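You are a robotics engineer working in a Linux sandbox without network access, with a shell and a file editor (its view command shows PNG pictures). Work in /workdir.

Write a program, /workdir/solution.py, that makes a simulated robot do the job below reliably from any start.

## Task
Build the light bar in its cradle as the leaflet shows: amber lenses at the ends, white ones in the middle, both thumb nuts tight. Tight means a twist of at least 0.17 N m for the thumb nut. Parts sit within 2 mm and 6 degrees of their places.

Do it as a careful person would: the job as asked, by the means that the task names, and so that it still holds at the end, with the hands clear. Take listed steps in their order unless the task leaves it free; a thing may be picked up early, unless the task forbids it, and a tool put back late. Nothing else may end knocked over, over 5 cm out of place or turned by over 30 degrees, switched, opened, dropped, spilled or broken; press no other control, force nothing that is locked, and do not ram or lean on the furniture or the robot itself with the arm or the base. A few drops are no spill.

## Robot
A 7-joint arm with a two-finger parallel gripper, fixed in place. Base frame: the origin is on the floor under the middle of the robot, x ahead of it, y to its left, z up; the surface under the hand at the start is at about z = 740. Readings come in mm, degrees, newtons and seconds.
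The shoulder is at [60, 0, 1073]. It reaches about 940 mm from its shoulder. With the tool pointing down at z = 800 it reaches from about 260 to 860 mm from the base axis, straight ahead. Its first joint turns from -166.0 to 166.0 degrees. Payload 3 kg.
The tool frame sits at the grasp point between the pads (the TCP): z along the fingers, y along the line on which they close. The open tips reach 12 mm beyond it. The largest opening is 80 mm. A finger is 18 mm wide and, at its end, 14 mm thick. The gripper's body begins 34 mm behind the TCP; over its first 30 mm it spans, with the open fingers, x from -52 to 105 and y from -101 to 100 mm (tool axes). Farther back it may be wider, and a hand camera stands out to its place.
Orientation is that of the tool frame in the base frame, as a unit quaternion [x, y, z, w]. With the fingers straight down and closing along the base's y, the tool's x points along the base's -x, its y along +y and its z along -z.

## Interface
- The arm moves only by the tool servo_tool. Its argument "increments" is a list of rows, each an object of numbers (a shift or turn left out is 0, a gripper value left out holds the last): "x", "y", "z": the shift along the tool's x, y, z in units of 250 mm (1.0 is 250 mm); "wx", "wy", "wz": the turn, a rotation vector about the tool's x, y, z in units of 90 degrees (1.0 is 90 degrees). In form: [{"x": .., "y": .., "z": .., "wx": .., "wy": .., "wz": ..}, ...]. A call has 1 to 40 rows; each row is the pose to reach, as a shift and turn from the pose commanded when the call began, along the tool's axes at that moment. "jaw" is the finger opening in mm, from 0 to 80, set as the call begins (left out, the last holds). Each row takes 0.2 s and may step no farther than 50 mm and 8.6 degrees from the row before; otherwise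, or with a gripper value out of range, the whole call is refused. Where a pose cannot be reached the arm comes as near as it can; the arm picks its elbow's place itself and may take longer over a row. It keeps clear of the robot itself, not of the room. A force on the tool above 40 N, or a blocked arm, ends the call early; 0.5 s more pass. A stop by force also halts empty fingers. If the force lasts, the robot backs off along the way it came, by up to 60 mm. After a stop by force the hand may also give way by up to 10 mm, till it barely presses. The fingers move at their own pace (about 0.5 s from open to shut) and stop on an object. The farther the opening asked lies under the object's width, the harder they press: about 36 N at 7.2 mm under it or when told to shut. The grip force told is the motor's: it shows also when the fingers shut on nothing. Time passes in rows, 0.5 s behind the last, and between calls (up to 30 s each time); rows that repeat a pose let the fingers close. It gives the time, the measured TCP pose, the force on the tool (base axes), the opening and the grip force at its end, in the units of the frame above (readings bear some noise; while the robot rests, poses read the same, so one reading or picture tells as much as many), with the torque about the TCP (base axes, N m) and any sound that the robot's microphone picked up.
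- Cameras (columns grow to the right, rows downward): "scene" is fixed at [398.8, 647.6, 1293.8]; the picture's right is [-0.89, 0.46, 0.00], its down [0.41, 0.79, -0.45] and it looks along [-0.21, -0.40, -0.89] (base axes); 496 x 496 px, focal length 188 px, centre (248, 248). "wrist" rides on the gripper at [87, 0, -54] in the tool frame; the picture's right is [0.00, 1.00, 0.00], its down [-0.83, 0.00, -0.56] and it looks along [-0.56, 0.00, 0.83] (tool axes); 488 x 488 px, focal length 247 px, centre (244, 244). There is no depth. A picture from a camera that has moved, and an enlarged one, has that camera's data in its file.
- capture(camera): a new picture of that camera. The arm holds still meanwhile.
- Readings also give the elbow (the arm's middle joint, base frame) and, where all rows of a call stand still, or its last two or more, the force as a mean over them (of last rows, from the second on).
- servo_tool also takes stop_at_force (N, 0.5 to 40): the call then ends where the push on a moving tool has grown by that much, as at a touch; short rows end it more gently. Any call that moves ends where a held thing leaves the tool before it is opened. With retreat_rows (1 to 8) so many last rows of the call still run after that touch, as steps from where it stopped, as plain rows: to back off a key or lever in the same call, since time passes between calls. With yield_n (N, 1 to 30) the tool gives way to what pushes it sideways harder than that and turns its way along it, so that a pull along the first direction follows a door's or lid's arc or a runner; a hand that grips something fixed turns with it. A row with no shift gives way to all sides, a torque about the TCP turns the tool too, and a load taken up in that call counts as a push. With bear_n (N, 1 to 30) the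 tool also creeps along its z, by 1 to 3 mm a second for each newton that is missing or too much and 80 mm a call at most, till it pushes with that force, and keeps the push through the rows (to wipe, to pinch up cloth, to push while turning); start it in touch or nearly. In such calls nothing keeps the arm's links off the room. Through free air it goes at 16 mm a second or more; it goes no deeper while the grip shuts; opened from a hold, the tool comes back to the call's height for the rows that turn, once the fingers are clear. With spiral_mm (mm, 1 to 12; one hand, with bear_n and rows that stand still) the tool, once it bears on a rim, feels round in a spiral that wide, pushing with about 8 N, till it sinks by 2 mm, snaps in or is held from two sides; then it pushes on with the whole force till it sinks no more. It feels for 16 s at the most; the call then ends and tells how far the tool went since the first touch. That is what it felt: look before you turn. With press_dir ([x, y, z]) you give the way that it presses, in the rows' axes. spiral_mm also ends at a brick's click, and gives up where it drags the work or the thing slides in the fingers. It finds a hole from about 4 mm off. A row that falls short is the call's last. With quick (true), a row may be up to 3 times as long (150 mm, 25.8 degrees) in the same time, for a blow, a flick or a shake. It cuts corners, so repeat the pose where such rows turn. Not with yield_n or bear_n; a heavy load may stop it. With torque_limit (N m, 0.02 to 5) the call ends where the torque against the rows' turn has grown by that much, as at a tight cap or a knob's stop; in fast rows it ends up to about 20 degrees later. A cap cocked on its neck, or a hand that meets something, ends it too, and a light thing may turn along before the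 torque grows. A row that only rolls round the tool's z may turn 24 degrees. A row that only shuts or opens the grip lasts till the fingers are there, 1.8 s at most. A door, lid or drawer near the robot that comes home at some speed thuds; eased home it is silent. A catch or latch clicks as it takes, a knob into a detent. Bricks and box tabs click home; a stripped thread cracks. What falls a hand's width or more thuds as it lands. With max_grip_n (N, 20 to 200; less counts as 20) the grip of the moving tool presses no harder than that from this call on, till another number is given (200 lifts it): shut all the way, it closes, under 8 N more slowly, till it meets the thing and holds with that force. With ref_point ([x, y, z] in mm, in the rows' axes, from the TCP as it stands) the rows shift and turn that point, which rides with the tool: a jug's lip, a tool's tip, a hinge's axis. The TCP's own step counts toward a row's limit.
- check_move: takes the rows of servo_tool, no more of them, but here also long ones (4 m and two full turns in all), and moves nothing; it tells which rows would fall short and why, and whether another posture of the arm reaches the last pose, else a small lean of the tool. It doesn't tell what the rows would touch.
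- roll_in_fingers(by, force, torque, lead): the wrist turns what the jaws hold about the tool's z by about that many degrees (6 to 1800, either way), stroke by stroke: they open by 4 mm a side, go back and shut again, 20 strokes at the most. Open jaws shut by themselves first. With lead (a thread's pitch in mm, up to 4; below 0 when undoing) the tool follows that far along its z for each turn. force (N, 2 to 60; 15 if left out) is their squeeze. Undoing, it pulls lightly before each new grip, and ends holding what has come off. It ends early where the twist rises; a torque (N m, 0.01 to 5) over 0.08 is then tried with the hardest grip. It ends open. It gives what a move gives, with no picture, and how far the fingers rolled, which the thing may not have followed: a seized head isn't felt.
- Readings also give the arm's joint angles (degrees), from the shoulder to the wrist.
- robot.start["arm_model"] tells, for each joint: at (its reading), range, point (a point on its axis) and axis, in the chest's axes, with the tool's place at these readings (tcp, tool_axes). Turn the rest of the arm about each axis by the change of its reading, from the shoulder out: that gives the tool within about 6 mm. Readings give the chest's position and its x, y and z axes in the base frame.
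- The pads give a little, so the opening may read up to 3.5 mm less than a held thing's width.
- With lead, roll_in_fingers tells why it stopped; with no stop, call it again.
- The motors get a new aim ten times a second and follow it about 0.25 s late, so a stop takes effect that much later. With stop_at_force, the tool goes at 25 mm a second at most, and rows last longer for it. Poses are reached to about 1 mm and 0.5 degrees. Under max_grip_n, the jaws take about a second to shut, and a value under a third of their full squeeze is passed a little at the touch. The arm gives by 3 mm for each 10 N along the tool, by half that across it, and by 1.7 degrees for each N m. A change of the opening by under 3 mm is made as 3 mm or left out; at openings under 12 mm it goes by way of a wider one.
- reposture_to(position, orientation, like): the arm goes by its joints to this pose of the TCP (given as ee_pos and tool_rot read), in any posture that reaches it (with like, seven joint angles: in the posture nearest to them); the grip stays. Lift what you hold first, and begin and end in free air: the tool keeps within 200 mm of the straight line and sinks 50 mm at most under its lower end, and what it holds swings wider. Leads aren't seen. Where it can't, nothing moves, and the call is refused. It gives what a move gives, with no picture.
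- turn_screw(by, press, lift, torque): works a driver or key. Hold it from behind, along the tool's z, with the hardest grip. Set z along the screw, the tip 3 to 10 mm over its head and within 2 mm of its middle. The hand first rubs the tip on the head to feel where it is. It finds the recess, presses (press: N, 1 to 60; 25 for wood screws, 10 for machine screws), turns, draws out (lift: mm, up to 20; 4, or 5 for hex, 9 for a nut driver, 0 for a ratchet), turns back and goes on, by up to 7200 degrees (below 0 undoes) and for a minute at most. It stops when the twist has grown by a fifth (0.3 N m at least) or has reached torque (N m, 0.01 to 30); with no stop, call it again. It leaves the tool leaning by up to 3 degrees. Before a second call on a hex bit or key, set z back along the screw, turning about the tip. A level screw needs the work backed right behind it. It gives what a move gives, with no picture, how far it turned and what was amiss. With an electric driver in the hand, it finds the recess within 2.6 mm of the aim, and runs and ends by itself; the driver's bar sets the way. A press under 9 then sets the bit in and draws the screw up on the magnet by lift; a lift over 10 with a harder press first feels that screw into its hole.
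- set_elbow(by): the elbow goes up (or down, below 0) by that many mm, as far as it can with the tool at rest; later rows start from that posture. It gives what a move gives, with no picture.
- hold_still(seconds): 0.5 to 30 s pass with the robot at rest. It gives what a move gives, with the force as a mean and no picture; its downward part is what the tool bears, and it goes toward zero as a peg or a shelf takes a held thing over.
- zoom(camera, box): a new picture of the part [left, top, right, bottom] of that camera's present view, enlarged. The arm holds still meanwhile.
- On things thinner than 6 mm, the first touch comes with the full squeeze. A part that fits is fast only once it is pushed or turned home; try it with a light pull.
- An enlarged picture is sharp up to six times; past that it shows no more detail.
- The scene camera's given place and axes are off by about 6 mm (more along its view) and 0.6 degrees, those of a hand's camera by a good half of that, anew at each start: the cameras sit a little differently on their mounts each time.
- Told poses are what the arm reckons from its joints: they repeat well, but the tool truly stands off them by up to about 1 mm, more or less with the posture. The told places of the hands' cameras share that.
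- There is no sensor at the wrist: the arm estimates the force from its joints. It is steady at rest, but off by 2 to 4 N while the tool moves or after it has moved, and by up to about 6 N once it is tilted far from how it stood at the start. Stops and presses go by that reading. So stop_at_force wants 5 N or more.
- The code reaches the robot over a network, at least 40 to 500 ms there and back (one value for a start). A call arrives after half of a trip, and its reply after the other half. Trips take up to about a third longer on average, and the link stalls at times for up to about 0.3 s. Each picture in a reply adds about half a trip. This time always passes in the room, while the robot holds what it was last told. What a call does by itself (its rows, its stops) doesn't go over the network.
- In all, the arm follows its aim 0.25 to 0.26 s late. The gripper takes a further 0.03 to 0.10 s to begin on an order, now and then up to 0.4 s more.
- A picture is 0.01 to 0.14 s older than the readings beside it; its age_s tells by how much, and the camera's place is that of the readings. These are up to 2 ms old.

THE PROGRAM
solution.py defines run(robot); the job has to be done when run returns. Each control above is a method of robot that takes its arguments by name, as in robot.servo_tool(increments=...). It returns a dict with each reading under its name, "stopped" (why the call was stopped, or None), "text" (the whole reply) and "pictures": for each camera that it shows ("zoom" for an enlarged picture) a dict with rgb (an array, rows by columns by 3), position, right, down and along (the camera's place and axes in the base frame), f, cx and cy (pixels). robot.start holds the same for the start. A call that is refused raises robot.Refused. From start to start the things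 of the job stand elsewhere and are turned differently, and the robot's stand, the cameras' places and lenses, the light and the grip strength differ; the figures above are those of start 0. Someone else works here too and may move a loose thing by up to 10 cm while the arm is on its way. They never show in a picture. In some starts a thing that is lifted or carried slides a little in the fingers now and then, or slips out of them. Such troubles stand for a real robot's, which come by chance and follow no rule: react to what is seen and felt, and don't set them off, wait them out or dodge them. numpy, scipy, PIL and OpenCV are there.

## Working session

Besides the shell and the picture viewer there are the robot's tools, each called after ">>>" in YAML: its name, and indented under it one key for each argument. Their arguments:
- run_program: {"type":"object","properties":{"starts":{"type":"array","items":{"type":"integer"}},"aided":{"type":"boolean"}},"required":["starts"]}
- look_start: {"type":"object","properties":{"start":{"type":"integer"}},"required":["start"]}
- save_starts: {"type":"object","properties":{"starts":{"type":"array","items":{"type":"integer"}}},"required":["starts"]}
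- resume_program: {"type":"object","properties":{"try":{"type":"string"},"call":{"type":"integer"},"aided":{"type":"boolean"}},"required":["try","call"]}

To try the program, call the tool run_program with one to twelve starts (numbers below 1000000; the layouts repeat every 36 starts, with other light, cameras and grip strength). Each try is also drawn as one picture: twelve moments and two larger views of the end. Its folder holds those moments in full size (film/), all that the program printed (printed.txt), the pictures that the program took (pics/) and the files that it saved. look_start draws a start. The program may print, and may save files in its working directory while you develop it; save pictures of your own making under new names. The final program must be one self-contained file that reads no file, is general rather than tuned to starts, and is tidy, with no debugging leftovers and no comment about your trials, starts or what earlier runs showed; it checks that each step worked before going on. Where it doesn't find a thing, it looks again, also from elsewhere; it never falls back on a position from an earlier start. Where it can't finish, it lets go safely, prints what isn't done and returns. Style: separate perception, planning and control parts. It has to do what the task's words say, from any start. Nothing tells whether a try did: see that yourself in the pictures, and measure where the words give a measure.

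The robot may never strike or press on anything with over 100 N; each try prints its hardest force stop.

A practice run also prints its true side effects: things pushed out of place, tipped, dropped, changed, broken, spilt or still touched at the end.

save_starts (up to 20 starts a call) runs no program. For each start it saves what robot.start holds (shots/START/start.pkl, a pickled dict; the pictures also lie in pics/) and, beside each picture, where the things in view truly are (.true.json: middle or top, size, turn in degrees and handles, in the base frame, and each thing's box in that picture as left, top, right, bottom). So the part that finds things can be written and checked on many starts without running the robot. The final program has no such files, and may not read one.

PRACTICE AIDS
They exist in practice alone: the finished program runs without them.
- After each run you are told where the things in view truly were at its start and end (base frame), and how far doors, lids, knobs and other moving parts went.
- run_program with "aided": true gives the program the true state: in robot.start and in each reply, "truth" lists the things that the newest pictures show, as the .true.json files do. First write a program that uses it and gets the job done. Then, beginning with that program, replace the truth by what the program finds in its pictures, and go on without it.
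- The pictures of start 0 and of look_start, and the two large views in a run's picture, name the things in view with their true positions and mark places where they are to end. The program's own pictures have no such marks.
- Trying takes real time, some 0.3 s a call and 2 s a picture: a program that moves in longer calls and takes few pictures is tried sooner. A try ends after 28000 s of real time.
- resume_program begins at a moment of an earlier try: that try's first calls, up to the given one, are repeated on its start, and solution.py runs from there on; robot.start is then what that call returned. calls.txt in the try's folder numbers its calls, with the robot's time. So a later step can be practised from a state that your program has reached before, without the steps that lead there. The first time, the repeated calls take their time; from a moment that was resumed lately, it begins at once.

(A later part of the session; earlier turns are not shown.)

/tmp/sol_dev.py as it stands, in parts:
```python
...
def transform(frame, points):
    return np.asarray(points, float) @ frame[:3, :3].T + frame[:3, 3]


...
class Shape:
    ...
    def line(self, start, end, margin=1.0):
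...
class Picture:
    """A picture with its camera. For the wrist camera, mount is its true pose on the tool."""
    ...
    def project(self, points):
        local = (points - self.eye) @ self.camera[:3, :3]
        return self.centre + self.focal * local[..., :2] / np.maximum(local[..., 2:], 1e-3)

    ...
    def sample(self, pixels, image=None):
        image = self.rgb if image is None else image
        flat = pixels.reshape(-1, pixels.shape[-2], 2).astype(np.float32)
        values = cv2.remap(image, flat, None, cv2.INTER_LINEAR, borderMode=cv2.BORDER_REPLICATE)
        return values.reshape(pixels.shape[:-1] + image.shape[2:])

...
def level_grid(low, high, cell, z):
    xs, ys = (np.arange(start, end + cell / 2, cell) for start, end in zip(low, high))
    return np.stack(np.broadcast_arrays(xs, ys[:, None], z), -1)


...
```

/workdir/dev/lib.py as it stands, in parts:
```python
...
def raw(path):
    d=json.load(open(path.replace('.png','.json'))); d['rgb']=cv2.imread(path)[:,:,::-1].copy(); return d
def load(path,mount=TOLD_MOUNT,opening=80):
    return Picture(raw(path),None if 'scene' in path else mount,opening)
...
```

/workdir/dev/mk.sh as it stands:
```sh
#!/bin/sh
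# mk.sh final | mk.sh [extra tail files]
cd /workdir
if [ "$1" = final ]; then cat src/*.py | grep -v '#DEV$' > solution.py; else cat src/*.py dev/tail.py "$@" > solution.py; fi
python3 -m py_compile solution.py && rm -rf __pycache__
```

>>> run_program:
  starts: [12,13,14,15,16,17,18,19,20,21,22,23]
  aided: true

```text
start 12: the program ran to its end; ended at 2212 s after 971 calls; force stops 3, the hardest at 40 N; side effects: none; picture: runs/027_start12/film.png
truly, at the start (base frame, mm): finned heat sink middle [426.0, 95.0, 776.0], turned -81.0 degrees; driver block middle [433.0, -167.0, 753.0], turned -164.0 degrees; square led module middle [409.0, 332.0, 747.0], turned -58.0 degrees; square reflector middle [423.0, 435.0, 748.0], turned 162.0 degrees; amber lens middle [520.0, -252.0, 746.0], turned -131.0 degrees; square led module middle [621.0, 337.0, 747.0], turned 100.0 degrees; square reflector middle [663.0, 427.0, 748.0], turned -128.0 degrees; white lens middle [411.0, -246.0, 746.0], turned 113.0 degrees; square led module middle [696.0, 328.0, 747.0], turned -19.0 degrees; square reflector middle [516.0, 411.0, 748.0], turned 155.0 degrees; white lens middle [597.0, -229.0, 746.0], turned 168.0 degrees; square led module middle [555.0, 508.0, 747.0], turned -8.0 degrees; square reflector middle [432.0, 546.0, 748.0], turned 48.0 degrees; amber lens middle [636.0, -298.0, 746.0], turned -113.0 degrees; window cover middle [689.0, 114.0, 759.0], turned -96.0 degrees; end block middle [583.0, -131.0, 758.0], turned -112.0 degrees
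truly, at the end (base frame, mm): finned heat sink middle [562.0, 100.0, 782.0], turned -90.0 degrees; driver block middle [563.0, 100.0, 783.0], turned 90.0 degrees; square reflector middle [563.0, 55.0, 788.0], turned 0.0 degrees; amber lens middle [563.0, 3.0, 798.0], turned -180.0 degrees; square reflector middle [563.0, 3.0, 788.0], turned -90.0 degrees; white lens middle [563.0, 145.0, 798.0], turned 180.0 degrees; square led module middle [563.0, 3.0, 777.0], turned 90.0 degrees; square reflector middle [563.0, 145.0, 788.0], turned 91.0 degrees; white lens middle [563.0, 55.0, 798.0], turned 0.0 degrees; square led module middle [563.0, 55.0, 777.0], turned 90.0 degrees; square reflector middle [561.0, 197.0, 788.0], turned 180.0 degrees; amber lens middle [562.0, 196.0, 798.0], turned 89.0 degrees; window cover middle [689.0, 114.0, 759.0], turned -96.0 degrees; end block middle [561.0, 237.0, 788.0], turned -90.0 degrees; end block middle [565.0, 200.0, 816.0], turned 136.0 degrees; thumb nut middle [723.0, -82.0, 746.0], turned 111.0 degrees
LED module at +97 mm: the part slipped out of the fingers
reflector at -45 mm: the part slipped out of the fingers
reflector at +45 mm: the part slipped out of the fingers
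reflector at +97 mm: no reflector can be got at
reflector at +97 mm: the part slipped out of the fingers
amber lens at -97 mm: the part slipped out of the fingers
white lens at -45 mm: the part slipped out of the fingers
amber lens at +97 mm: the part slipped out of the fingers
amber lens at +97 mm: the part slipped out of the fingers
end block at -137 mm: the part slipped out of the fingers
end block at -137 mm: the part slipped out of the fingers
Stopped: no end block is to be found. Not done: end block at +137 mm, window cover, thumb nut at -137 mm, thumb nut at +137 mm.

start 13: the program ran to its end; ended at 1695 s after 724 calls; force stops 0; side effects: none; picture: runs/027_start13/film.png
truly, at the start (base frame, mm): finned heat sink middle [214.0, 407.0, 776.0], turned -44.0 degrees; driver block middle [347.0, 228.0, 753.0], turned 139.0 degrees; square led module middle [-11.0, 549.0, 747.0], turned 157.0 degrees; square reflector middle [-56.0, 660.0, 748.0], turned 20.0 degrees; amber lens middle [469.0, 260.0, 746.0], turned 5.0 degrees; square led module middle [87.0, 574.0, 747.0], turned -73.0 degrees; square reflector middle [36.0, 634.0, 748.0], turned 113.0 degrees; white lens middle [490.0, 163.0, 746.0], turned -49.0 degrees; square led module middle [152.0, 731.0, 747.0], turned 144.0 degrees; square reflector middle [13.0, 812.0, 748.0], turned -57.0 degrees; white lens middle [569.0, 401.0, 746.0], turned -157.0 degrees; square led module middle [52.0, 758.0, 747.0], turned -51.0 degrees; square reflector middle [236.0, 741.0, 748.0], turned -167.0 degrees; amber lens middle [716.0, 374.0, 746.0], turned 154.0 degrees; window cover middle [383.0, 572.0, 759.0], turned -38.0 degrees; end block middle [556.0, 110.0, 758.0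], turned -43.0 degrees
truly, at the end (base frame, mm): finned heat sink middle [291.0, 504.0, 782.0], turned -45.0 degrees; amber lens middle [223.0, 573.0, 798.0], turned -134.0 degrees; white lens middle [323.0, 472.0, 798.0], turned 47.0 degrees; white lens middle [259.0, 537.0, 798.0], turned -46.0 degrees; amber lens middle [360.0, 435.0, 798.0], turned 135.0 degrees; window cover middle [292.0, 504.0, 790.0], turned 135.0 degrees; thumb nut middle [194.0, 601.0, 820.0], turned -82.0 degrees; thumb nut middle [388.0, 407.0, 820.0], turned -149.0 degrees; leaflet middle [547.0, 695.0, 873.0], turned -50.0 degrees
LED module at -45 mm: the part slipped out of the fingers
LED module at -45 mm: the part slipped out of the fingers
LED module at +97 mm: the part slipped out of the fingers
reflector at -97 mm: the part slipped out of the fingers
reflector at +45 mm: the part slipped out of the fingers
reflector at +45 mm: the part slipped out of the fingers
reflector at +97 mm: the part slipped out of the fingers
white lens at -45 mm: the part slipped out of the fingers
white lens at +45 mm: the part slipped out of the fingers
end block at -137 mm: the part slipped out of the fingers
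The light bar is built and both thumb nuts are tight.

start 14: the program ran to its end; ended at 963 s after 483 calls; force stops 0; side effects: none; picture: runs/027_start14/film.png
truly, at the start (base frame, mm): finned heat sink middle [216.0, 305.0, 776.0], turned -50.0 degrees; driver block middle [509.0, 239.0, 753.0], turned 160.0 degrees; square led module middle [85.0, 565.0, 747.0], turned -104.0 degrees; square reflector middle [-55.0, 554.0, 748.0], turned 134.0 degrees; amber lens middle [637.0, 153.0, 746.0], turned 127.0 degrees; square led module middle [178.0, 648.0, 747.0], turned -166.0 degrees; square reflector middle [4.0, 634.0, 748.0], turned 65.0 degrees; white lens middle [477.0, 127.0, 746.0], turned -132.0 degrees; square led module middle [287.0, 609.0, 747.0], turned 133.0 degrees; square reflector middle [76.0, 444.0, 748.0], turned -13.0 degrees; white lens middle [578.0, 119.0, 746.0], turned 31.0 degrees; square led module middle [43.0, 706.0, 747.0], turned -126.0 degrees; square reflector middle [197.0, 758.0, 748.0], turned 56.0 degrees; amber lens middle [706.0, 213.0, 746.0], turned 82.0 degrees; window cover middle [422.0, 466.0, 759.0], turned -44.0 degrees; end block middle [373.0, 144.0, 758.0], turned -115.0 degrees
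truly, at the end (base frame, mm): finned heat sink middle [327.0, 397.0, 782.0], turned -45.0 degrees; amber lens middle [396.0, 329.0, 798.0], turned 135.0 degrees; white lens middle [296.0, 430.0, 798.0], turned -45.0 degrees; white lens middle [359.0, 366.0, 798.0], turned 45.0 degrees; amber lens middle [258.0, 466.0, 798.0], turned -135.0 degrees; window cover middle [327.0, 398.0, 790.0], turned 135.0 degrees; end block middle [231.0, 495.0, 788.0], turned -45.0 degrees; thumb nut middle [424.0, 300.0, 820.0], turned 152.0 degrees; thumb nut middle [230.0, 494.0, 820.0], turned -52.0 degrees; leaflet middle [498.0, 669.0, 873.0], turned -46.0 degrees
reflector at +45 mm: the part slipped out of the fingers
amber lens at -97 mm: the part slipped out of the fingers
white lens at +45 mm: the part slipped out of the fingers
white lens at +45 mm: the part slipped out of the fingers
end block at +137 mm: the part slipped out of the fingers
The light bar is built and both thumb nuts are tight.

start 15: the program ran to its end; ended at 1712 s after 690 calls; force stops 3, the hardest at 40 N; side effects: none; picture: runs/027_start15/film.png
truly, at the start (base frame, mm): finned heat sink middle [332.0, 189.0, 776.0], turned -102.0 degrees; driver block middle [346.0, -19.0, 753.0], turned -104.0 degrees; square led module middle [310.0, 487.0, 747.0], turned 28.0 degrees; square reflector middle [458.0, 584.0, 748.0], turned -27.0 degrees; amber lens middle [388.0, -209.0, 746.0], turned -59.0 degrees; square led module middle [397.0, 437.0, 747.0], turned 96.0 degrees; square reflector middle [573.0, 438.0, 748.0], turned 114.0 degrees; white lens middle [305.0, -145.0, 746.0], turned 11.0 degrees; square led module middle [502.0, 487.0, 747.0], turned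 -108.0 degrees; square reflector middle [553.0, 612.0, 748.0], turned 17.0 degrees; white lens middle [467.0, -86.0, 746.0], turned -93.0 degrees; square led module middle [700.0, 550.0, 747.0], turned -168.0 degrees; square reflector middle [685.0, 480.0, 748.0], turned -105.0 degrees; amber lens middle [497.0, -154.0, 746.0], turned -61.0 degrees; window cover middle [565.0, 218.0, 759.0], turned -95.0 degrees; end block middle [676.0, -229.0, 758.0], turned -39.0 degrees
truly, at the end (base frame, mm): finned heat sink middle [462.0, 200.0, 782.0], turned 90.0 degrees; amber lens middle [461.0, 298.0, 798.0], turned 180.0 degrees; white lens middle [461.0, 156.0, 798.0], turned -90.0 degrees; white lens middle [461.0, 245.0, 798.0], turned 0.0 degrees; amber lens middle [461.0, 103.0, 798.0], turned 180.0 degrees; window cover middle [462.0, 200.0, 790.0], turned 90.0 degrees; end block middle [462.0, 338.0, 788.0], turned 90.0 degrees; thumb nut middle [462.0, 337.0, 820.0], turned -129.0 degrees; thumb nut middle [462.0, 63.0, 820.0], turned -124.0 degrees; leaflet middle [755.0, 157.0, 873.0], turned -96.0 degrees
amber lens at +97 mm: the part slipped out of the fingers
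end block at -137 mm: the part slipped out of the fingers
end block at -137 mm: the part slipped out of the fingers
end block at +137 mm: the part slipped out of the fingers
thumb nut at -137 mm: the part slipped out of the fingers
The light bar is built and both thumb nuts are tight.

start 16: the program ran to its end; ended at 1674 s after 646 calls; force stops 3, the hardest at 50 N; side effects: none; picture: runs/027_start16/film.png
truly, at the start (base frame, mm): finned heat sink middle [457.0, -47.0, 776.0], turned 94.0 degrees; driver block middle [477.0, -294.0, 753.0], turned -63.0 degrees; square led module middle [550.0, 301.0, 747.0], turned -117.0 degrees; square reflector middle [518.0, 517.0, 748.0], turned 66.0 degrees; amber lens middle [604.0, -352.0, 746.0], turned -155.0 degrees; square led module middle [429.0, 199.0, 747.0], turned -48.0 degrees; square reflector middle [401.0, 481.0, 748.0], turned 172.0 degrees; white lens middle [415.0, -384.0, 746.0], turned -93.0 degrees; square led module middle [442.0, 334.0, 747.0], turned -134.0 degrees; square reflector middle [640.0, 320.0, 748.0], turned -7.0 degrees; white lens middle [577.0, -232.0, 746.0], turned -47.0 degrees; square led module middle [509.0, 397.0, 747.0], turned -170.0 degrees; square reflector middle [762.0, 388.0, 748.0], turned -68.0 degrees; amber lens middle [655.0, -278.0, 746.0], turned 37.0 degrees; window cover middle [695.0, 106.0, 759.0], turned -76.0 degrees; end block middle [866.0, -236.0, 758.0], turned -82.0 degrees
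truly, at the end (base frame, mm): finned heat sink middle [562.0, 51.0, 782.0], turned 90.0 degrees; amber lens middle [562.0, -46.0, 798.0], turned -90.0 degrees; white lens middle [562.0, 5.0, 798.0], turned 180.0 degrees; white lens middle [562.0, 96.0, 798.0], turned 0.0 degrees; window cover middle [563.0, 51.0, 790.0], turned -90.0 degrees; end block middle [562.0, -86.0, 788.0], turned -90.0 degrees; thumb nut middle [562.0, -86.0, 820.0], turned -123.0 degrees; leaflet middle [887.0, 52.0, 873.0], turned -94.0 degrees
driver block: the part slipped out of the fingers
reflector at +45 mm: the part slipped out of the fingers
end block at +137 mm: the part slipped out of the fingers
end block at +137 mm: the part slipped out of the fingers
end block at +137 mm: the part slipped out of the fingers
The light bar is built and both thumb nuts are tight.

start 17: the program ran to its end; ended at 2557 s after 980 calls; force stops 0; side effects: none; picture: runs/027_start17/film.png
truly, at the start (base frame, mm): finned heat sink middle [324.0, 268.0, 776.0], turned -39.0 degrees; driver block middle [415.0, 289.0, 753.0], turned 43.0 degrees; square led module middle [286.0, 641.0, 747.0], turned -172.0 degrees; square reflector middle [105.0, 460.0, 748.0], turned -51.0 degrees; amber lens middle [660.0, 9.0, 746.0], turned 77.0 degrees; square led module middle [168.0, 550.0, 747.0], turned -158.0 degrees; square reflector middle [52.0, 658.0, 748.0], turned -135.0 degrees; white lens middle [491.0, 81.0, 746.0], turned 19.0 degrees; square led module middle [398.0, 744.0, 747.0], turned 60.0 degrees; square reflector middle [166.0, 666.0, 748.0], turned 111.0 degrees; white lens middle [727.0, 232.0, 746.0], turned -26.0 degrees; square led module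 middle [195.0, 428.0, 747.0], turned -73.0 degrees; square reflector middle [316.0, 802.0, 748.0], turned -55.0 degrees; amber lens middle [790.0, 115.0, 746.0], turned -166.0 degrees; window cover middle [506.0, 483.0, 759.0], turned -54.0 degrees; end block middle [638.0, 201.0, 758.0], turned 131.0 degrees
truly, at the end (base frame, mm): finned heat sink middle [433.0, 362.0, 782.0], turned -45.0 degrees; amber lens middle [503.0, 293.0, 798.0], turned 135.0 degrees; white lens middle [400.0, 393.0, 798.0], turned 45.0 degrees; white lens middle [465.0, 330.0, 798.0], turned -133.0 degrees; amber lens middle [364.0, 431.0, 798.0], turned 50.0 degrees; window cover middle [433.0, 362.0, 790.0], turned -45.0 degrees; thumb nut middle [530.0, 265.0, 814.0], turned 62.0 degrees; thumb nut middle [336.0, 459.0, 814.0], turned -2.0 degrees; leaflet middle [667.0, 602.0, 873.0], turned -37.0 degrees
end block at +137 mm: the part slipped out of the fingers
window cover: the part slipped out of the fingers
window cover: no window cover can be got at
window cover: no window cover can be got at
window cover: no window cover can be got at
window cover: the part slipped out of the fingers
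thumb nut at -137 mm: the part slipped out of the fingers
thumb nut at -137 mm: the part slipped out of the fingers
thumb nut at -137 mm: the part slipped out of the fingers
thumb nut at +137 mm: the part slipped out of the fingers
The light bar is built and both thumb nuts are tight.

start 18: the program ran to its end; ended at 2696 s after 1174 calls; force stops 0; side effects: none; picture: runs/027_start18/film.png
truly, at the start (base frame, mm): finned heat sink middle [227.0, 317.0, 776.0], turned -32.0 degrees; driver block middle [624.0, 143.0, 753.0], turned 30.0 degrees; square led module middle [22.0, 458.0, 747.0], turned 169.0 degrees; square reflector middle [-40.0, 519.0, 748.0], turned 44.0 degrees; amber lens middle [513.0, 134.0, 746.0], turned -76.0 degrees; square led module middle [96.0, 558.0, 747.0], turned 161.0 degrees; square reflector middle [-31.0, 619.0, 748.0], turned 121.0 degrees; white lens middle [563.0, 61.0, 746.0], turned 176.0 degrees; square led module middle [154.0, 653.0, 747.0], turned 39.0 degrees; square reflector middle [245.0, 782.0, 748.0], turned -177.0 degrees; white lens middle [558.0, 371.0, 746.0], turned -51.0 degrees; square led module middle [23.0, 715.0, 747.0], turned 68.0 degrees; square reflector middle [109.0, 748.0, 748.0], turned 67.0 degrees; amber lens middle [722.0, 367.0, 746.0], turned -65.0 degrees; window cover middle [371.0, 569.0, 759.0], turned -43.0 degrees; end block middle [473.0, 282.0, 758.0], turned 63.0 degrees
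truly, at the end (base frame, mm): finned heat sink middle [291.0, 433.0, 782.0], turned 135.0 degrees; driver block middle [291.0, 434.0, 783.0], turned -45.0 degrees; square led module middle [223.0, 502.0, 777.0], turned -45.0 degrees; square reflector middle [260.0, 466.0, 788.0], turned 45.0 degrees; amber lens middle [223.0, 503.0, 798.0], turned -135.0 degrees; square led module middle [360.0, 365.0, 777.0], turned 136.0 degrees; square reflector middle [323.0, 402.0, 788.0], turned -135.0 degrees; white lens middle [323.0, 403.0, 798.0], turned 135.0 degrees; square led module middle [259.0, 466.0, 777.0], turned -45.0 degrees; square reflector middle [360.0, 365.0, 788.0], turned 135.0 degrees; white lens middle [260.0, 466.0, 798.0], turned 45.0 degrees; square led module middle [323.0, 402.0, 777.0], turned 135.0 degrees; square reflector middle [223.0, 502.0, 788.0], turned -135.0 degrees; amber lens middle [416.0, 467.0, 760.0], turned 116.0 degrees; window cover middle [371.0, 569.0, 759.0], turned -43.0 degrees; end block middle [473.0, 282.0, 758.0], turned 63.0 degrees
heat sink: the part slipped out of the fingers
heat sink: the part slipped out of the fingers
LED module at +45 mm: the part slipped out of the fingers
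LED module at +97 mm: the part slipped out of the fingers
reflector at +45 mm: the part slipped out of the fingers
reflector at +45 mm: the part slipped out of the fingers
reflector at +45 mm: the part slipped out of the fingers
amber lens at -97 mm: the part slipped out of the fingers
amber lens at -97 mm: the part slipped out of the fingers
amber lens at +97 mm: no amber lens can be got at
amber lens at +97 mm: no amber lens can be got at
amber lens at +97 mm: no amber lens can be got at
amber lens at +97 mm: no amber lens can be got at
amber lens at +97 mm: no amber lens can be got at
amber lens at +97 mm: no amber lens can be got at
amber lens at +97 mm: no amber lens can be got at
amber lens at +97 mm: no amber lens can be got at
amber lens at +97 mm: no amber lens can be got at
amber lens at +97 mm: no amber lens can be got at
amber lens at +97 mm: no amber lens can be got at
amber lens at +97 mm: no amber lens can be got at
amber lens at +97 mm: no amber lens can be got at
amber lens at +97 mm: no amber lens can be got at
Stopped: the amber lens at +97 mm could not be fitted. Not done: amber lens at +97 mm, end block at -137 mm, end block at +137 mm, window cover, thumb nut at -137 mm, thumb nut at +137 mm.

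start 19: the program ran to its end; ended at 828 s after 368 calls; force stops 0; side effects: none; picture: runs/027_start19/film.png
truly, at the start (base frame, mm): finned heat sink middle [331.0, 114.0, 776.0], turned -94.0 degrees; driver block middle [404.0, -211.0, 753.0], turned 103.0 degrees; square led module middle [510.0, 417.0, 747.0], turned 87.0 degrees; square reflector middle [307.0, 363.0, 748.0], turned 41.0 degrees; amber lens middle [405.0, -287.0, 746.0], turned 178.0 degrees; square led module middle [575.0, 343.0, 747.0], turned -172.0 degrees; square reflector middle [448.0, 530.0, 748.0], turned 154.0 degrees; white lens middle [320.0, -227.0, 746.0], turned 45.0 degrees; square led module middle [787.0, 426.0, 747.0], turned 46.0 degrees; square reflector middle [309.0, 435.0, 748.0], turned 104.0 degrees; white lens middle [481.0, -191.0, 746.0], turned 42.0 degrees; square led module middle [447.0, 403.0, 747.0], turned 99.0 degrees; square reflector middle [345.0, 549.0, 748.0], turned 168.0 degrees; amber lens middle [570.0, -287.0, 746.0], turned -141.0 degrees; window cover middle [600.0, 100.0, 759.0], turned 94.0 degrees; end block middle [409.0, -128.0, 758.0], turned -168.0 degrees
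truly, at the end (base frame, mm): finned heat sink middle [462.0, 100.0, 782.0], turned -90.0 degrees; amber lens middle [463.0, 4.0, 798.0], turned 180.0 degrees; white lens middle [462.0, 55.0, 798.0], turned -90.0 degrees; white lens middle [463.0, 146.0, 798.0], turned 90.0 degrees; amber lens middle [462.0, 198.0, 798.0], turned 90.0 degrees; window cover middle [463.0, 100.0, 790.0], turned -90.0 degrees; end block middle [462.0, 238.0, 788.0], turned 90.0 degrees; thumb nut middle [462.0, -36.0, 814.0], turned 24.0 degrees; thumb nut middle [462.0, 237.0, 820.0], turned -88.0 degrees; leaflet middle [801.0, 40.0, 873.0], turned -88.0 degrees
end block at -137 mm: the part slipped out of the fingers
end block at -137 mm: the part slipped out of the fingers
thumb nut at +137 mm: the part slipped out of the fingers
The light bar is built and both thumb nuts are tight.

start 20: the program ran to its end; ended at 186 s after 102 calls; force stops 8, the hardest at 49 N; side effects: none; picture: runs/027_start20/film.png
truly, at the start (base frame, mm): finned heat sink middle [330.0, 119.0, 776.0], turned -89.0 degrees; driver block middle [360.0, -214.0, 753.0], turned 93.0 degrees; square led module middle [404.0, 554.0, 747.0], turned -137.0 degrees; square reflector middle [326.0, 513.0, 748.0], turned -95.0 degrees; amber lens middle [518.0, -38.0, 746.0], turned 51.0 degrees; square led module middle [356.0, 337.0, 747.0], turned 9.0 degrees; square reflector middle [439.0, 456.0, 748.0], turned -48.0 degrees; white lens middle [310.0, -122.0, 746.0], turned 120.0 degrees; square led module middle [545.0, 415.0, 747.0], turned 60.0 degrees; square reflector middle [678.0, 459.0, 748.0], turned -12.0 degrees; white lens middle [460.0, -154.0, 746.0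], turned -53.0 degrees; square led module middle [543.0, 512.0, 747.0], turned 103.0 degrees; square reflector middle [633.0, 579.0, 748.0], turned -4.0 degrees; amber lens middle [608.0, -57.0, 746.0], turned -73.0 degrees; window cover middle [637.0, 225.0, 759.0], turned 93.0 degrees; end block middle [577.0, -231.0, 758.0], turned 171.0 degrees
truly, at the end (base frame, mm): finned heat sink middle [462.0, 201.0, 782.0], turned -90.0 degrees; driver block middle [299.0, -248.0, 753.0], turned -154.0 degrees; square led module middle [404.0, 554.0, 747.0], turned -137.0 degrees; square reflector middle [326.0, 513.0, 748.0], turned -95.0 degrees; amber lens middle [518.0, -38.0, 746.0], turned 51.0 degrees; square led module middle [356.0, 337.0, 747.0], turned 9.0 degrees; square reflector middle [439.0, 456.0, 748.0], turned -48.0 degrees; white lens middle [310.0, -122.0, 746.0], turned 120.0 degrees; square led module middle [545.0, 415.0, 747.0], turned 60.0 degrees; square reflector middle [678.0, 459.0, 748.0], turned -12.0 degrees; white lens middle [460.0, -154.0, 746.0], turned -53.0 degrees; square led module middle [543.0, 512.0, 747.0], turned 103.0 degrees; square reflector middle [633.0, 579.0, 748.0], turned -4.0 degrees; amber lens middle [608.0, -57.0, 746.0], turned -73.0 degrees; window cover middle [637.0, 225.0, 759.0], turned 93.0 degrees; end block middle [577.0, -231.0, 758.0], turned 171.0 degrees
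driver block: the fingers did not get down to the part
driver block: the arm was stopped while carrying
driver block: the arm was stopped while carrying
driver block: the arm was stopped while carrying
driver block: the arm was stopped while carrying
driver block: the arm was stopped while carrying
driver block: the arm was stopped while carrying
driver block: the arm was stopped while carrying
driver block: the arm was stopped while carrying
driver block: the arm was stopped while carrying
driver block: the arm was stopped while carrying
driver block: the arm was stopped while carrying
driver block: the arm was stopped while carrying
driver block: the arm was stopped while carrying
Stopped: the driver block could not be fitted. Not done: driver block, LED module at -97 mm, LED module at -45 mm, LED module at +45 mm, LED module at +97 mm, reflector at -97 mm, reflector at -45 mm, reflector at +45 mm, reflector at +97 mm, amber lens at -97 mm, white lens at -45 mm, white lens at +45 mm, amber lens at +97 mm, end block at -137 mm, end block at +137 mm, window cover, thumb nut at -137 mm, thumb nut at +137 mm.

start 21: the program ran to its end; ended at 702 s after 359 calls; force stops 0; side effects: none; picture: runs/027_start21/film.png
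truly, at the start (base frame, mm): finned heat sink middle [373.0, 92.0, 776.0], turned 89.0 degrees; driver block middle [320.0, -324.0, 753.0], turned 154.0 degrees; square led module middle [503.0, 309.0, 747.0], turned 120.0 degrees; square reflector middle [302.0, 276.0, 748.0], turned 89.0 degrees; amber lens middle [550.0, -409.0, 746.0], turned -85.0 degrees; square led module middle [269.0, 5.0, 747.0], turned 179.0 degrees; square reflector middle [494.0, 383.0, 748.0], turned -89.0 degrees; white lens middle [321.0, -413.0, 746.0], turned -13.0 degrees; square led module middle [356.0, 373.0, 747.0], turned -167.0 degrees; square reflector middle [565.0, 225.0, 748.0], turned -11.0 degrees; white lens middle [366.0, -213.0, 746.0], turned -69.0 degrees; square led module middle [666.0, 333.0, 747.0], turned -69.0 degrees; square reflector middle [470.0, 223.0, 748.0], turned 116.0 degrees; amber lens middle [556.0, -240.0, 746.0], turned 148.0 degrees; window cover middle [637.0, -16.0, 759.0], turned 94.0 degrees; end block middle [349.0, -121.0, 758.0], turned 152.0 degrees
truly, at the end (base frame, mm): finned heat sink middle [462.0, 0.0, 782.0], turned 90.0 degrees; white lens middle [464.0, -45.0, 798.0], turned -90.0 degrees; amber lens middle [463.0, -96.0, 798.0], turned 90.0 degrees; window cover middle [463.0, 0.0, 790.0], turned 90.0 degrees; end block middle [463.0, -137.0, 788.0], turned 90.0 degrees; thumb nut middle [462.0, -137.0, 820.0], turned -160.0 degrees; thumb nut middle [462.0, 137.0, 820.0], turned 20.0 degrees; leaflet middle [795.0, -42.0, 873.0], turned -91.0 degrees
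amber lens at -97 mm: the part slipped out of the fingers
white lens at -45 mm: the part slipped out of the fingers
The light bar is built and both thumb nuts are tight.

start 22: the program ran to its end; ended at 2345 s after 988 calls; force stops 0; side effects: none; picture: runs/027_start22/film.png
truly, at the start (base frame, mm): finned heat sink middle [343.0, 175.0, 776.0], turned -95.0 degrees; driver block middle [364.0, -74.0, 753.0], turned -47.0 degrees; square led module middle [309.0, 393.0, 747.0], turned 122.0 degrees; square reflector middle [417.0, 437.0, 748.0], turned 115.0 degrees; amber lens middle [306.0, -186.0, 746.0], turned 107.0 degrees; square led module middle [537.0, 388.0, 747.0], turned 63.0 degrees; square reflector middle [477.0, 586.0, 748.0], turned 175.0 degrees; white lens middle [399.0, -251.0, 746.0], turned 54.0 degrees; square led module middle [638.0, 372.0, 747.0], turned -91.0 degrees; square reflector middle [333.0, 497.0, 748.0], turned 6.0 degrees; white lens middle [494.0, -127.0, 746.0], turned 164.0 degrees; square led module middle [632.0, 544.0, 747.0], turned -106.0 degrees; square reflector middle [637.0, 449.0, 748.0], turned -25.0 degrees; amber lens middle [675.0, -172.0, 746.0], turned -87.0 degrees; window cover middle [587.0, 165.0, 759.0], turned -98.0 degrees; end block middle [701.0, -73.0, 758.0], turned -87.0 degrees
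truly, at the end (base frame, mm): finned heat sink middle [462.0, 150.0, 782.0], turned 90.0 degrees; driver block middle [462.0, 150.0, 783.0], turned -90.0 degrees; square led module middle [461.0, 248.0, 777.0], turned -90.0 degrees; square reflector middle [461.0, 247.0, 788.0], turned -90.0 degrees; amber lens middle [462.0, 54.0, 798.0], turned 90.0 degrees; square led module middle [462.0, 106.0, 777.0], turned -90.0 degrees; square reflector middle [463.0, 106.0, 788.0], turned 0.0 degrees; white lens middle [463.0, 106.0, 798.0], turned 90.0 degrees; square reflector middle [462.0, 196.0, 788.0], turned 0.0 degrees; white lens middle [462.0, 196.0, 798.0], turned -180.0 degrees; square led module middle [462.0, 196.0, 777.0], turned -90.0 degrees; amber lens middle [461.0, 247.0, 798.0], turned 90.0 degrees; window cover middle [588.0, 165.0, 759.0], turned -98.0 degrees; end block middle [462.0, 288.0, 788.0], turned -90.0 degrees; end block middle [535.0, 238.0, 751.0], turned -108.0 degrees; thumb nut middle [583.0, -96.0, 746.0], turned 101.0 degrees
white lens at +45 mm: the part slipped out of the fingers
end block at -137 mm: the part slipped out of the fingers
end block at -137 mm: the part slipped out of the fingers
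end block at +137 mm: no end block can be got at
end block at +137 mm: no end block can be got at
end block at +137 mm: no end block can be got at
end block at +137 mm: no end block can be got at
end block at +137 mm: no end block can be got at
end block at +137 mm: no end block can be got at
end block at +137 mm: no end block can be got at
end block at +137 mm: no end block can be got at
end block at +137 mm: no end block can be got at
end block at +137 mm: no end block can be got at
end block at +137 mm: no end block can be got at
end block at +137 mm: no end block can be got at
end block at +137 mm: no end block can be got at
end block at +137 mm: no end block can be got at
Stopped: the end block at +137 mm could not be fitted. Not done: end block at +137 mm, window cover, thumb nut at -137 mm, thumb nut at +137 mm.

start 23: the program ran to its end; ended at 1591 s after 669 calls; force stops 0; side effects: none; picture: runs/027_start23/film.png
truly, at the start (base frame, mm): finned heat sink middle [341.0, 35.0, 776.0], turned 104.0 degrees; driver block middle [335.0, -211.0, 753.0], turned 89.0 degrees; square led module middle [359.0, 256.0, 747.0], turned -90.0 degrees; square reflector middle [301.0, 420.0, 748.0], turned 151.0 degrees; amber lens middle [325.0, -281.0, 746.0], turned -90.0 degrees; square led module middle [390.0, 426.0, 747.0], turned -56.0 degrees; square reflector middle [592.0, 255.0, 748.0], turned -29.0 degrees; white lens middle [350.0, -412.0, 746.0], turned 140.0 degrees; square led module middle [363.0, 506.0, 747.0], turned 20.0 degrees; square reflector middle [610.0, 485.0, 748.0], turned -134.0 degrees; white lens middle [514.0, -340.0, 746.0], turned -68.0 degrees; square led module middle [709.0, 311.0, 747.0],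 turned -23.0 degrees; square reflector middle [590.0, 395.0, 748.0], turned -63.0 degrees; amber lens middle [609.0, -360.0, 746.0], turned -84.0 degrees; window cover middle [590.0, 40.0, 759.0], turned -90.0 degrees; end block middle [418.0, -271.0, 758.0], turned -53.0 degrees
truly, at the end (base frame, mm): finned heat sink middle [462.0, 50.0, 782.0], turned 90.0 degrees; amber lens middle [462.0, -47.0, 798.0], turned -90.0 degrees; white lens middle [462.0, 4.0, 798.0], turned -90.0 degrees; white lens middle [463.0, 95.0, 798.0], turned 0.0 degrees; amber lens middle [462.0, 147.0, 798.0], turned 90.0 degrees; window cover middle [462.0, 50.0, 790.0], turned 90.0 degrees; end block middle [463.0, 187.0, 788.0], turned 90.0 degrees; thumb nut middle [462.0, 187.0, 814.0], turned 37.0 degrees; thumb nut middle [462.0, -87.0, 820.0], turned -176.0 degrees; leaflet middle [780.0, 9.0, 873.0], turned -87.0 degrees
heat sink: the part slipped out of the fingers
heat sink: the part slipped out of the fingers
LED module at +45 mm: the part slipped out of the fingers
end block at -137 mm: the part slipped out of the fingers
thumb nut at -137 mm: the part slipped out of the fingers
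thumb nut at -137 mm: the part slipped out of the fingers
The light bar is built and both thumb nuts are tight.
```

```bash
cd /workdir/runs; for s in 027_start17 027_start19 027_start23 026_start5 027_start15 026_start8 026_start9; do echo "--- $s"; tail -1 $s/truth.txt | grep -o "('\(thumb nut\|end block\)[^)]*)" | tr '\n' ' '; echo; awk '/== thumb/{p=1} p' $s/log.txt | grep -A3 -E " in \[" | grep -v -E "held|^--" | cut -c1-130 ; done
```

```text
--- 027_start17
('end block', [531.0, 265.0, 788.0], 135.0, 0) ('thumb nut', [530.0, 265.0, 814.0], 62.0, 180) ('thumb nut', [336.0, 459.0, 814.0], -2.0, 180) 
[975 p424]     in [529.9, 265.5, 822.5] F [-0.8, -2.6, -1.1] w 22.4 29.0 stopped in row 10:
[976 p425] seated [ 0.09  0.04  0.27  0.02  0.02 -0.1 ]
[978 p426] placed [ 0.21 -0.01  0.48 -0.21  0.37  0.  ] 0.75 58
--- 027_start19
('end block', [462.0, 238.0, 788.0], 90.0, 0) ('thumb nut', [462.0, -36.0, 814.0], 24.0, 180) ('thumb nut', [462.0, 237.0, 820.0], -88.0, 0) 
[333 p118]     in [461.9, 236.8, 828.6] F [-1.1, 3.2, 1.9] w 22.4 27.0 stopped in row 8: 
[334 p119] seated [ 0.11 -0.64  6.44  0.25  0.11  0.15]
[336 p120] placed [ 0.13 -0.59  6.33  0.08 -0.21 -0.  ] 0.81 58
[363 p129]     in [462.1, -36.1, 822.8] F [-1.5, 2.0, 2.3] w 22.4 25.3 stopped in row 10:
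[364 p130] seated [-0.7  -0.34  0.28  0.09 -0.38 -0.66]
[366 p131] placed [-0.44 -0.27  0.29  0.05  0.05 -0.  ] 0.72 58
--- 027_start23
('end block', [463.0, 187.0, 788.0], 90.0, 0) ('thumb nut', [462.0, 187.0, 814.0], 37.0, 180) ('thumb nut', [462.0, -87.0, 820.0], -176.0, 0) 
[653 p244]     in [462.2, 187.5, 822.4] F [-0.4, 0.7, 0.6] w 23.0 31.2 stopped in row 10:
[654 p245] seated [-0.14 -0.23  0.34 -0.17 -0.15  0.12]
[656 p246] placed [-0.18 -0.19  0.24  0.21 -0.1  -0.  ] 0.79 58
[664 p248]     in [461.7, -87.0, 828.7] F [1.4, 0.6, 0.6] w 23.0 33.2 stopped in row 7: 
[665 p249] seated [ 0.46 -0.18  5.99  0.12 -0.13  0.26]
[667 p250] placed [ 0.51 -0.36  6.33 -0.25  0.52  5.88] 0.8 56
--- 026_start5
('end block', [423.0, 301.0, 788.0], 135.0, 0) ('thumb nut', [423.0, 301.0, 814.0], -135.0, 180) ('thumb nut', [230.0, 495.0, 820.0], 57.0, 0) 
[322 p125]     in [229.6, 494.3, 828.4] F [0.6, 0.0, 1.2] w 22.4 37.7 stopped in row 8: 
[323 p126] seated [ 0.53  0.33  5.83  0.   -0.06  0.24]
[325 p127] placed [-0.1   0.38  6.27 -0.   -0.04 -0.  ] 0.82 55
[475 p176]     in [423.2, 300.9, 823.6] F [0.4, -0.6, 1.4] w 23.0 41.6 stopped in row 10:
[476 p177] seated [ 0.15  0.24  0.71 -0.49 -0.2   0.27]
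[478 p178] placed [-0.02  0.52  0.57 -0.05  0.3  -0.  ] 0.76 53
--- 027_start15
('end block', [462.0, 338.0, 788.0], 90.0, 0) ('thumb nut', [462.0, 337.0, 820.0], -129.0, 0) ('thumb nut', [462.0, 63.0, 820.0], -124.0, 0) 
[673 p249]     in [461.5, 338.3, 829.0] F [-1.3, -1.1, 0.6] w 22.4 20.2 stopped in row 8: 
[674 p250] seated [-0.02 -0.38  6.01 -0.25  0.12  0.12]
[676 p251] placed [-0.04 -0.65  5.92 -0.28 -0.11 -0.  ] 0.76 58
[685 p253]     in [462.0, 63.5, 828.9] F [-1.8, -1.2, 1.6] w 22.4 18.9 stopped in row 8: 
[686 p254] seated [ 0.04 -0.18  5.65  0.01 -0.36  0.12]
[688 p255] placed [ 0.66 -0.19  5.98  0.18  0.37  0.  ] 0.73 58
--- 026_start8
('thumb nut', [530.0, -124.0, 820.0], 34.0, 0) ('thumb nut', [336.0, -318.0, 820.0], -39.0, 0) 
[516 p194]     in [529.5, -124.2, 829.0] F [-0.5, 0.2, 0.6] w 23.1 20.4 stopped in row 8: 
[517 p195] seated [ 0.25 -0.31  6.07 -0.11  0.07  0.28]
[519 p196] placed [-0.04 -0.42  6.36  0.26 -0.21  4.54] 0.78 54
[528 p198]     in [335.9, -318.1, 830.6] F [-0.1, 0.8, 1.7] w 23.1 19.8 stopped in row 7: 
[529 p199] seated [-0.58  0.08  6.07 -0.1  -0.13 -0.02]
[531 p200] placed [-0.16 -0.12  6.31 -0.1   0.56  5.88] 0.66 58
--- 026_start9
('end block', [300.0, -354.0, 788.0], -135.0, 0) ('thumb nut', [300.0, -353.0, 820.0], -21.0, 0) 
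[343 p130]     in [494.6, -160.1, 828.2] F [-0.8, -0.4, 0.3] w 22.8 42.8 stopped in row 7: 
[344 p131] seated [ 0.39  0.06  6.16 -0.07  0.07 -0.24]
[346 p132] placed [ 0.15  0.11  6.45  0.15 -0.09 -0.78] 0.83 55
[389 p146]     in [300.0, -353.2, 828.1] F [-0.3, 0.6, 1.7] w 22.4 39.5 stopped in row 7: 
[390 p147] seated [ 0.25 -0.52  6.21 -0.06 -0.12 -0.12]
[392 p148] placed [ 0.47 -0.4   6.12  0.31 -0.29  0.  ] 0.75 55
```

```bash
cd /workdir/runs && awk '/== driver/{p=1} p' 027_start20/log.txt | grep -v -E "\] (bench|stray|bar|base) " | cut -c1-330 | head -16; for s in 12 15 16; do echo "--- $s"; grep -B3 "passed its limit" 027_start$s/log.txt | grep -v -E "\] (bench|stray|bar|base) " | sed "s/'stops so far.*stopped/stopped/" | cut -c1-270; done
```

```text
[43 p21] == driver block t 74.2 real 117
[46 p22] look [-0.61 -0.12  0.2  -0.04 -0.   -2.08] 0.12 55
[46 p22] !! no approach True [ 359.68 -213.53  740.37   -0.03    0.06   92.77]
[53 p26] !! stop [-3.92  2.06 -1.23  3.78  3.1  -3.16] ['ee_pos: [320.8, -292.1, 927.5]', 'force: [0.3, 6.6, 6.3]', 'torque: [-0.49, 0.52, -0.58]', 'gripper_width: 80.0', 'finger_force: 0.0', 'stops so far: 1, the hardest at 40 N', 'stopped: the force on the tool passed its limit at 40 N (the readings are from after the stop); t
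[56 p27] look [ 0.57  0.41 -0.48 -0.02  0.03  0.21] 0.9 55
[56 p27] grasp [ 321.28 -298.49] 397 leans [-20.  -0.] 58 63 True
[57 p27] !! stop [ -3.87   0.8  -39.95   1.01   0.75  -0.86] ['ee_pos: [312.9, -280.5, 803.9]', 'force: [0.2, -0.1, 0.6]', 'torque: [0.06, 0.01, -0.19]', 'gripper_width: 57.9', 'finger_force: 0.0', 'the wrist leant on something, up to 38 N', 'hardest press of base, trunk or arm so far: 33 N', 'stops so far: 2, the hardest at 40 
[57 p27] !! trouble the fingers did not get down to the part
[68 p32] look [ 0.53  0.02 -0.85  0.01  0.04 -0.07] 0.9 55
[68 p32] grasp [ 321.29 -298.43] 397 leans [-20.  -9.] 58 80 True
[70 p32]     shut [317.7, -289.6, 763.0] F [-1.3, 0.0, 1.9] w 45.3 43.3 
[70 p32] !! park [ 382.43 -249.9   740.03]
[71 p32] !! stop [  29.48  -43.6  -126.56   15.33    4.86   40.38] ['ee_pos: [302.1, -275.4, 907.6]', 'force: [-1.3, -0.5, 0.5]', 'torque: [0.21, 0.11, -0.08]', 'gripper_width: 45.1', 'finger_force: 42.8', 'hardest press of base, trunk or arm so far: 33 N', 'stops so far: 3, the hardest at 49 N', 'stopped in row 8: the force on 
[72 p32] !! stop [  34.54  -34.99 -132.52   13.48    3.16   32.69] ['ee_pos: [295.3, -266.3, 910.1]', 'force: [0.2, 1.6, 2.8]', 'torque: [-0.12, 0.22, -0.01]', 'gripper_width: 44.9', 'finger_force: 42.8', 'hardest press of base, trunk or arm so far: 33 N', 'stops so far: 4, the hardest at 49 N', 'stopped in row 4: the force on t
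[72 p32] !! trouble the arm was stopped while carrying
[72 p32] !! park [ 342.34 -199.98  740.02]
--- 12
[803 p309] !! seek [ 781.93 -101.05] None
[815 p312] !! seek [ 342.13 -327.45] None
[821 p313] !! stop [ 0.6   0.86 -2.1   0.88 -0.26 11.16] ['ee_pos: [342.1, -380.4, 947.1]', 'force: [-1.3, -0.6, 1.1]', 'torque: [0.32, 0.0, -0.2]', 'gripper_width: 79.5', 'finger_force: 0.1', stopped: the force on the tool passed its limit at 40 N (the readings are fro
[822 p313] !! stop [-0.06  0.22 -0.7   0.69 -0.09 11.16] ['ee_pos: [342.3, -381.3, 945.7]', 'force: [-0.9, -2.2, 0.3]', 'torque: [0.41, 0.12, -0.12]', 'gripper_width: 79.5', 'finger_force: 0.0', stopped in row 1: the force on the tool passed its limit at 40 N (the readi
[824 p314] !! stop [ -2.52   2.29  -0.3    0.5    0.66 115.45] ['ee_pos: [340.0, -378.8, 945.3]', 'force: [-0.7, 2.9, 3.0]', 'torque: [0.17, 0.14, -0.27]', 'gripper_width: 78.8', 'finger_force: 0.1', stopped: the force on the tool passed its limit at 40 N (the readings 
--- 15
[435 p182] !! seek [664.43 -50.26] None
[447 p185] !! seek [568.43 -38.26] None
[453 p186] !! stop [ 4.24  2.01  0.9   0.53 -0.63 10.69] ['ee_pos: [259.4, -257.0, 934.1]', 'force: [-0.1, -0.4, -0.2]', 'torque: [-0.03, 0.06, -0.05]', 'gripper_width: 79.7', 'finger_force: 0.2', stopped: the force on the tool passed its limit at 40 N (the readings are
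[454 p186] !! stop [ 4.02  0.64  0.45  0.41 -0.18 -3.66] ['ee_pos: [256.9, -253.8, 933.6]', 'force: [-0.9, 1.1, -0.2]', 'torque: [-0.1, -0.09, -0.16]', 'gripper_width: 79.7', 'finger_force: 0.0', stopped in row 3: the force on the tool changed by as much as was asked; t
[457 p187] !! stop [ -8.99   7.07  -2.4    2.89   1.62 121.96] ['ee_pos: [255.2, -251.7, 937.4]', 'force: [-1.3, 0.2, 1.6]', 'torque: [-0.01, -0.07, -0.08]', 'gripper_width: 79.7', 'finger_force: 0.0', stopped: the force on the tool passed its limit at 40 N (the reading
[458 p187] !! stop [ -8.69   7.26  -1.     2.68   1.42 120.88] ['ee_pos: [255.0, -252.0, 936.0]', 'force: [-0.6, 0.3, 0.2]', 'torque: [-0.03, 0.05, -0.08]', 'gripper_width: 79.7', 'finger_force: 0.0', stopped in row 3: the force on the tool passed its limit at 40 N (the
--- 16
[408 p181] !! seek [ 792.28 -155.25] None
[420 p184] !! seek [ 342.65 -326.13] None
[423 p184] !! stop [-0.2   0.1  -5.2  -0.52 -0.34  0.1 ] ['ee_pos: [342.5, -442.3, 945.2]', 'force: [-1.1, -0.8, 1.9]', 'torque: [0.08, 0.11, 0.13]', 'gripper_width: 80.2', 'finger_force: 0.0', stopped in row 1: the force on the tool passed its limit at 40 N (the readin
[427 p185] !! stop [  3.15   0.9  -55.7    2.6   -1.24   2.21] ['ee_pos: [340.7, -439.5, 965.7]', 'force: [-5.0, 6.5, 3.6]', 'torque: [-0.5, -0.08, -0.28]', 'gripper_width: 79.4', 'finger_force: 0.0', stopped in row 2: the force on the tool passed its limit at 50 N (the
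[429 p186] !! stop [ -4.45   5.57  -2.5    3.38   2.26 110.09] ['ee_pos: [337.7, -437.0, 967.5]', 'force: [-4.5, 6.4, 7.6]', 'torque: [-0.27, -0.05, -0.23]', 'gripper_width: 75.6', 'finger_force: 0.1', stopped: the force on the tool passed its limit at 43 N (the reading
```

```bash
cd /workdir/dev && ./mk.sh && sed -n 40,100p ../src/50_kin.py; grep -A7 -E "def (layout|mont|raw)" lib.py | cut -c1-220; cat > /tmp/a.py <<'E'
from lib import *
ims=[]
for s in range(12,24):
    d=f'../runs/027_start{s}'; c=pickle.load(open(sorted(glob.glob(d+'/ck*'))[0],'rb')); P=Picture(raw(d+'/pics/000_scene.png'))
    g=level_grid((-700,-300),(700,600),4.,0.); im=P.sample(P.project(transform(c['cradle'],g.reshape(-1,3)).reshape(g.shape))).astype(np.uint8).copy()
    px=lambda x,y:(int((x+700)/4),int((y+300)/4))
    for a,b in ((565,-215),(565,0)),((565,300),(565,480)),((565,480),(400,480)),((-500,480),(-600,480)): cv2.line(im,px(*a),px(*b),(255,0,0),1)
    ims.append(np.clip(im[::-1]*1.4,0,255).astype(np.uint8))
cv2.imwrite('../view/a.png',np.vstack([np.hstack(ims[i:i+4]) for i in (0,4,8)])[...,::-1])
E
PYTHONPATH=.:$PYTHONPATH python3 /tmp/a.py
```

```text
    def polar(self, frame):
        """Distance and bearing from the shoulder, seen from above."""
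        x, y = frame[:2, 3] - self.shoulder[:2]
        return float(np.hypot(x, y)), float(np.degrees(np.arctan2(y, x)))

    def place(self, distance, bearing, z):
        x, y, _ = self.shoulder + rotation([0, 0, bearing])[:, 0] * distance
        return np.array([x, y, z])

    def wrist_turn(self, tool):
        """Roughly what the last joint reads at this pose."""
        middle = (self.low[6] + self.high[6]) / 2
        return middle + wrap(self.polar(tool)[1] - heading(tool) - middle)

    def forward(self, joints):
        moved, points, axes = np.eye(4), [], []
        for point, axis, angle in zip(self.points, self.axes, joints - self.zero):
            points.append(transform(moved, point))
            axes.append(moved[:3, :3] @ axis)
            moved[:3, :3] = moved[:3, :3] @ rotation(axis * angle)
            moved[:3, 3] = points[-1] - moved[:3, :3] @ point
        return moved @ self.tool, np.array(points), np.array(axes)

    def posture(self, tool, swings=SWINGS):
        """Joint angles for a pose, with the elbow as upright as may be; None if out of reach."""
        x, y, z = transform(inverse(tool), self.shoulder)
        if np.hypot(np.hypot(x, y) - np.hypot(*self.wrist[:2]), z - self.wrist[2]) > self.stretch:
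            return None
        margin = np.array([3, 3, 3, 1, 3, 3, 4])
        for swing in swings:
            joints = self._solve(tool, swing)
            if joints is None:
                return None
            if (joints > self.low + margin).all() and (joints < self.high - margin).all():
                return joints if joints[3] > 34 else None
        return None

    def _solve(self, tool, swing):
        joints = np.array([self.polar(tool)[1] - swing, 25, swing, 120, 0, 35,
                           self.wrist_turn(tool)])
        free = [0, 1, 3, 4, 5, 6]
        for _ in range(30):
            reached, points, axes = self.forward(joints)
            turn = cv2.Rodrigues(tool[:3, :3] @ reached[:3, :3].T)[0].ravel()
            error = np.r_[tool[:3, 3] - reached[:3, 3], 300 * turn]
            if np.linalg.norm(error) < 0.3:
                return joints
            jacobian = np.c_[np.cross(axes, reached[:3, 3] - points), 300 * axes][free].T
            step = np.linalg.solve(jacobian.T @ jacobian + 25 * np.eye(6), jacobian.T @ error)
            joints[free] += np.degrees(step) * min(1, 0.35 / abs(step).max())
        return None

def raw(path):
    d=json.load(open(path.replace('.png','.json'))); d['rgb']=cv2.imread(path)[:,:,::-1].copy(); return d
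def load(path,mount=TOLD_MOUNT,opening=80):
    return Picture(raw(path),None if 'scene' in path else mount,opening)
NAMES={'finned heat sink':SINK,'driver block':DRIVER,'square led module':MODULE,'square reflector':REFLECTOR,'amber lens':AMBER_LENS,'white lens':WHITE_LENS,'end block':BLOCK,'window cover':COVER,'thumb nut':NUT}
def truth(start):
    out=[]
    for f in sorted(glob.glob(f'/workdir/shots/{start%36}/pics/*.true.json')):
--
def mont(name,ims,cols,size=None):
    if size: ims=[cv2.resize(i,(size,size),interpolation=cv2.INTER_AREA) for i in ims]
    ims=list(ims)
    while len(ims)%cols: ims.append(ims[0]*0)
    cv2.imwrite('/workdir/view/'+name+'.png',np.vstack([np.hstack(ims[i:i+cols]) for i in range(0,len(ims),cols)]))
np.set_printoptions(precision=2,suppress=True,linewidth=170)
def survey(d):
    c=pickle.load(open(sorted(glob.glob(d+'/ck*.pkl'))[0],'rb')); fs=sorted(glob.glob(d+'/pics/*.png'))[2:]
--
def layout(s):
    L=pickle.load(open('/workdir/dev/lay.pkl','rb')); L.update(pickle.load(open('/workdir/dev/lay2.pkl','rb')))
    K=Kinematics(pickle.load(open(f'/workdir/shots/{s}/start.pkl','rb'))); cr,lf=L[s]; B=Bench(cr,leaflet_steps()); B.scenery+=[Part(LEAFLET,p) for p in lf]
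    B.loose=[Part(k,p,1) for k,p in truth(s)]; return K,B
def runpic(r,n,opening=80):
    d='/workdir/runs/'+r.replace('_','_start'); c=pickle.load(open(sorted(glob.glob(d+'/ck*.pkl'))[0],'rb'))
    L=sorted(glob.glob(d+'/pics/*.png'),key=lambda f:(int(f.split('/')[-1].split('_')[0]),f))
    return c,Picture(raw(L[n+1]),c['mount'],opening,c['tint'])
```

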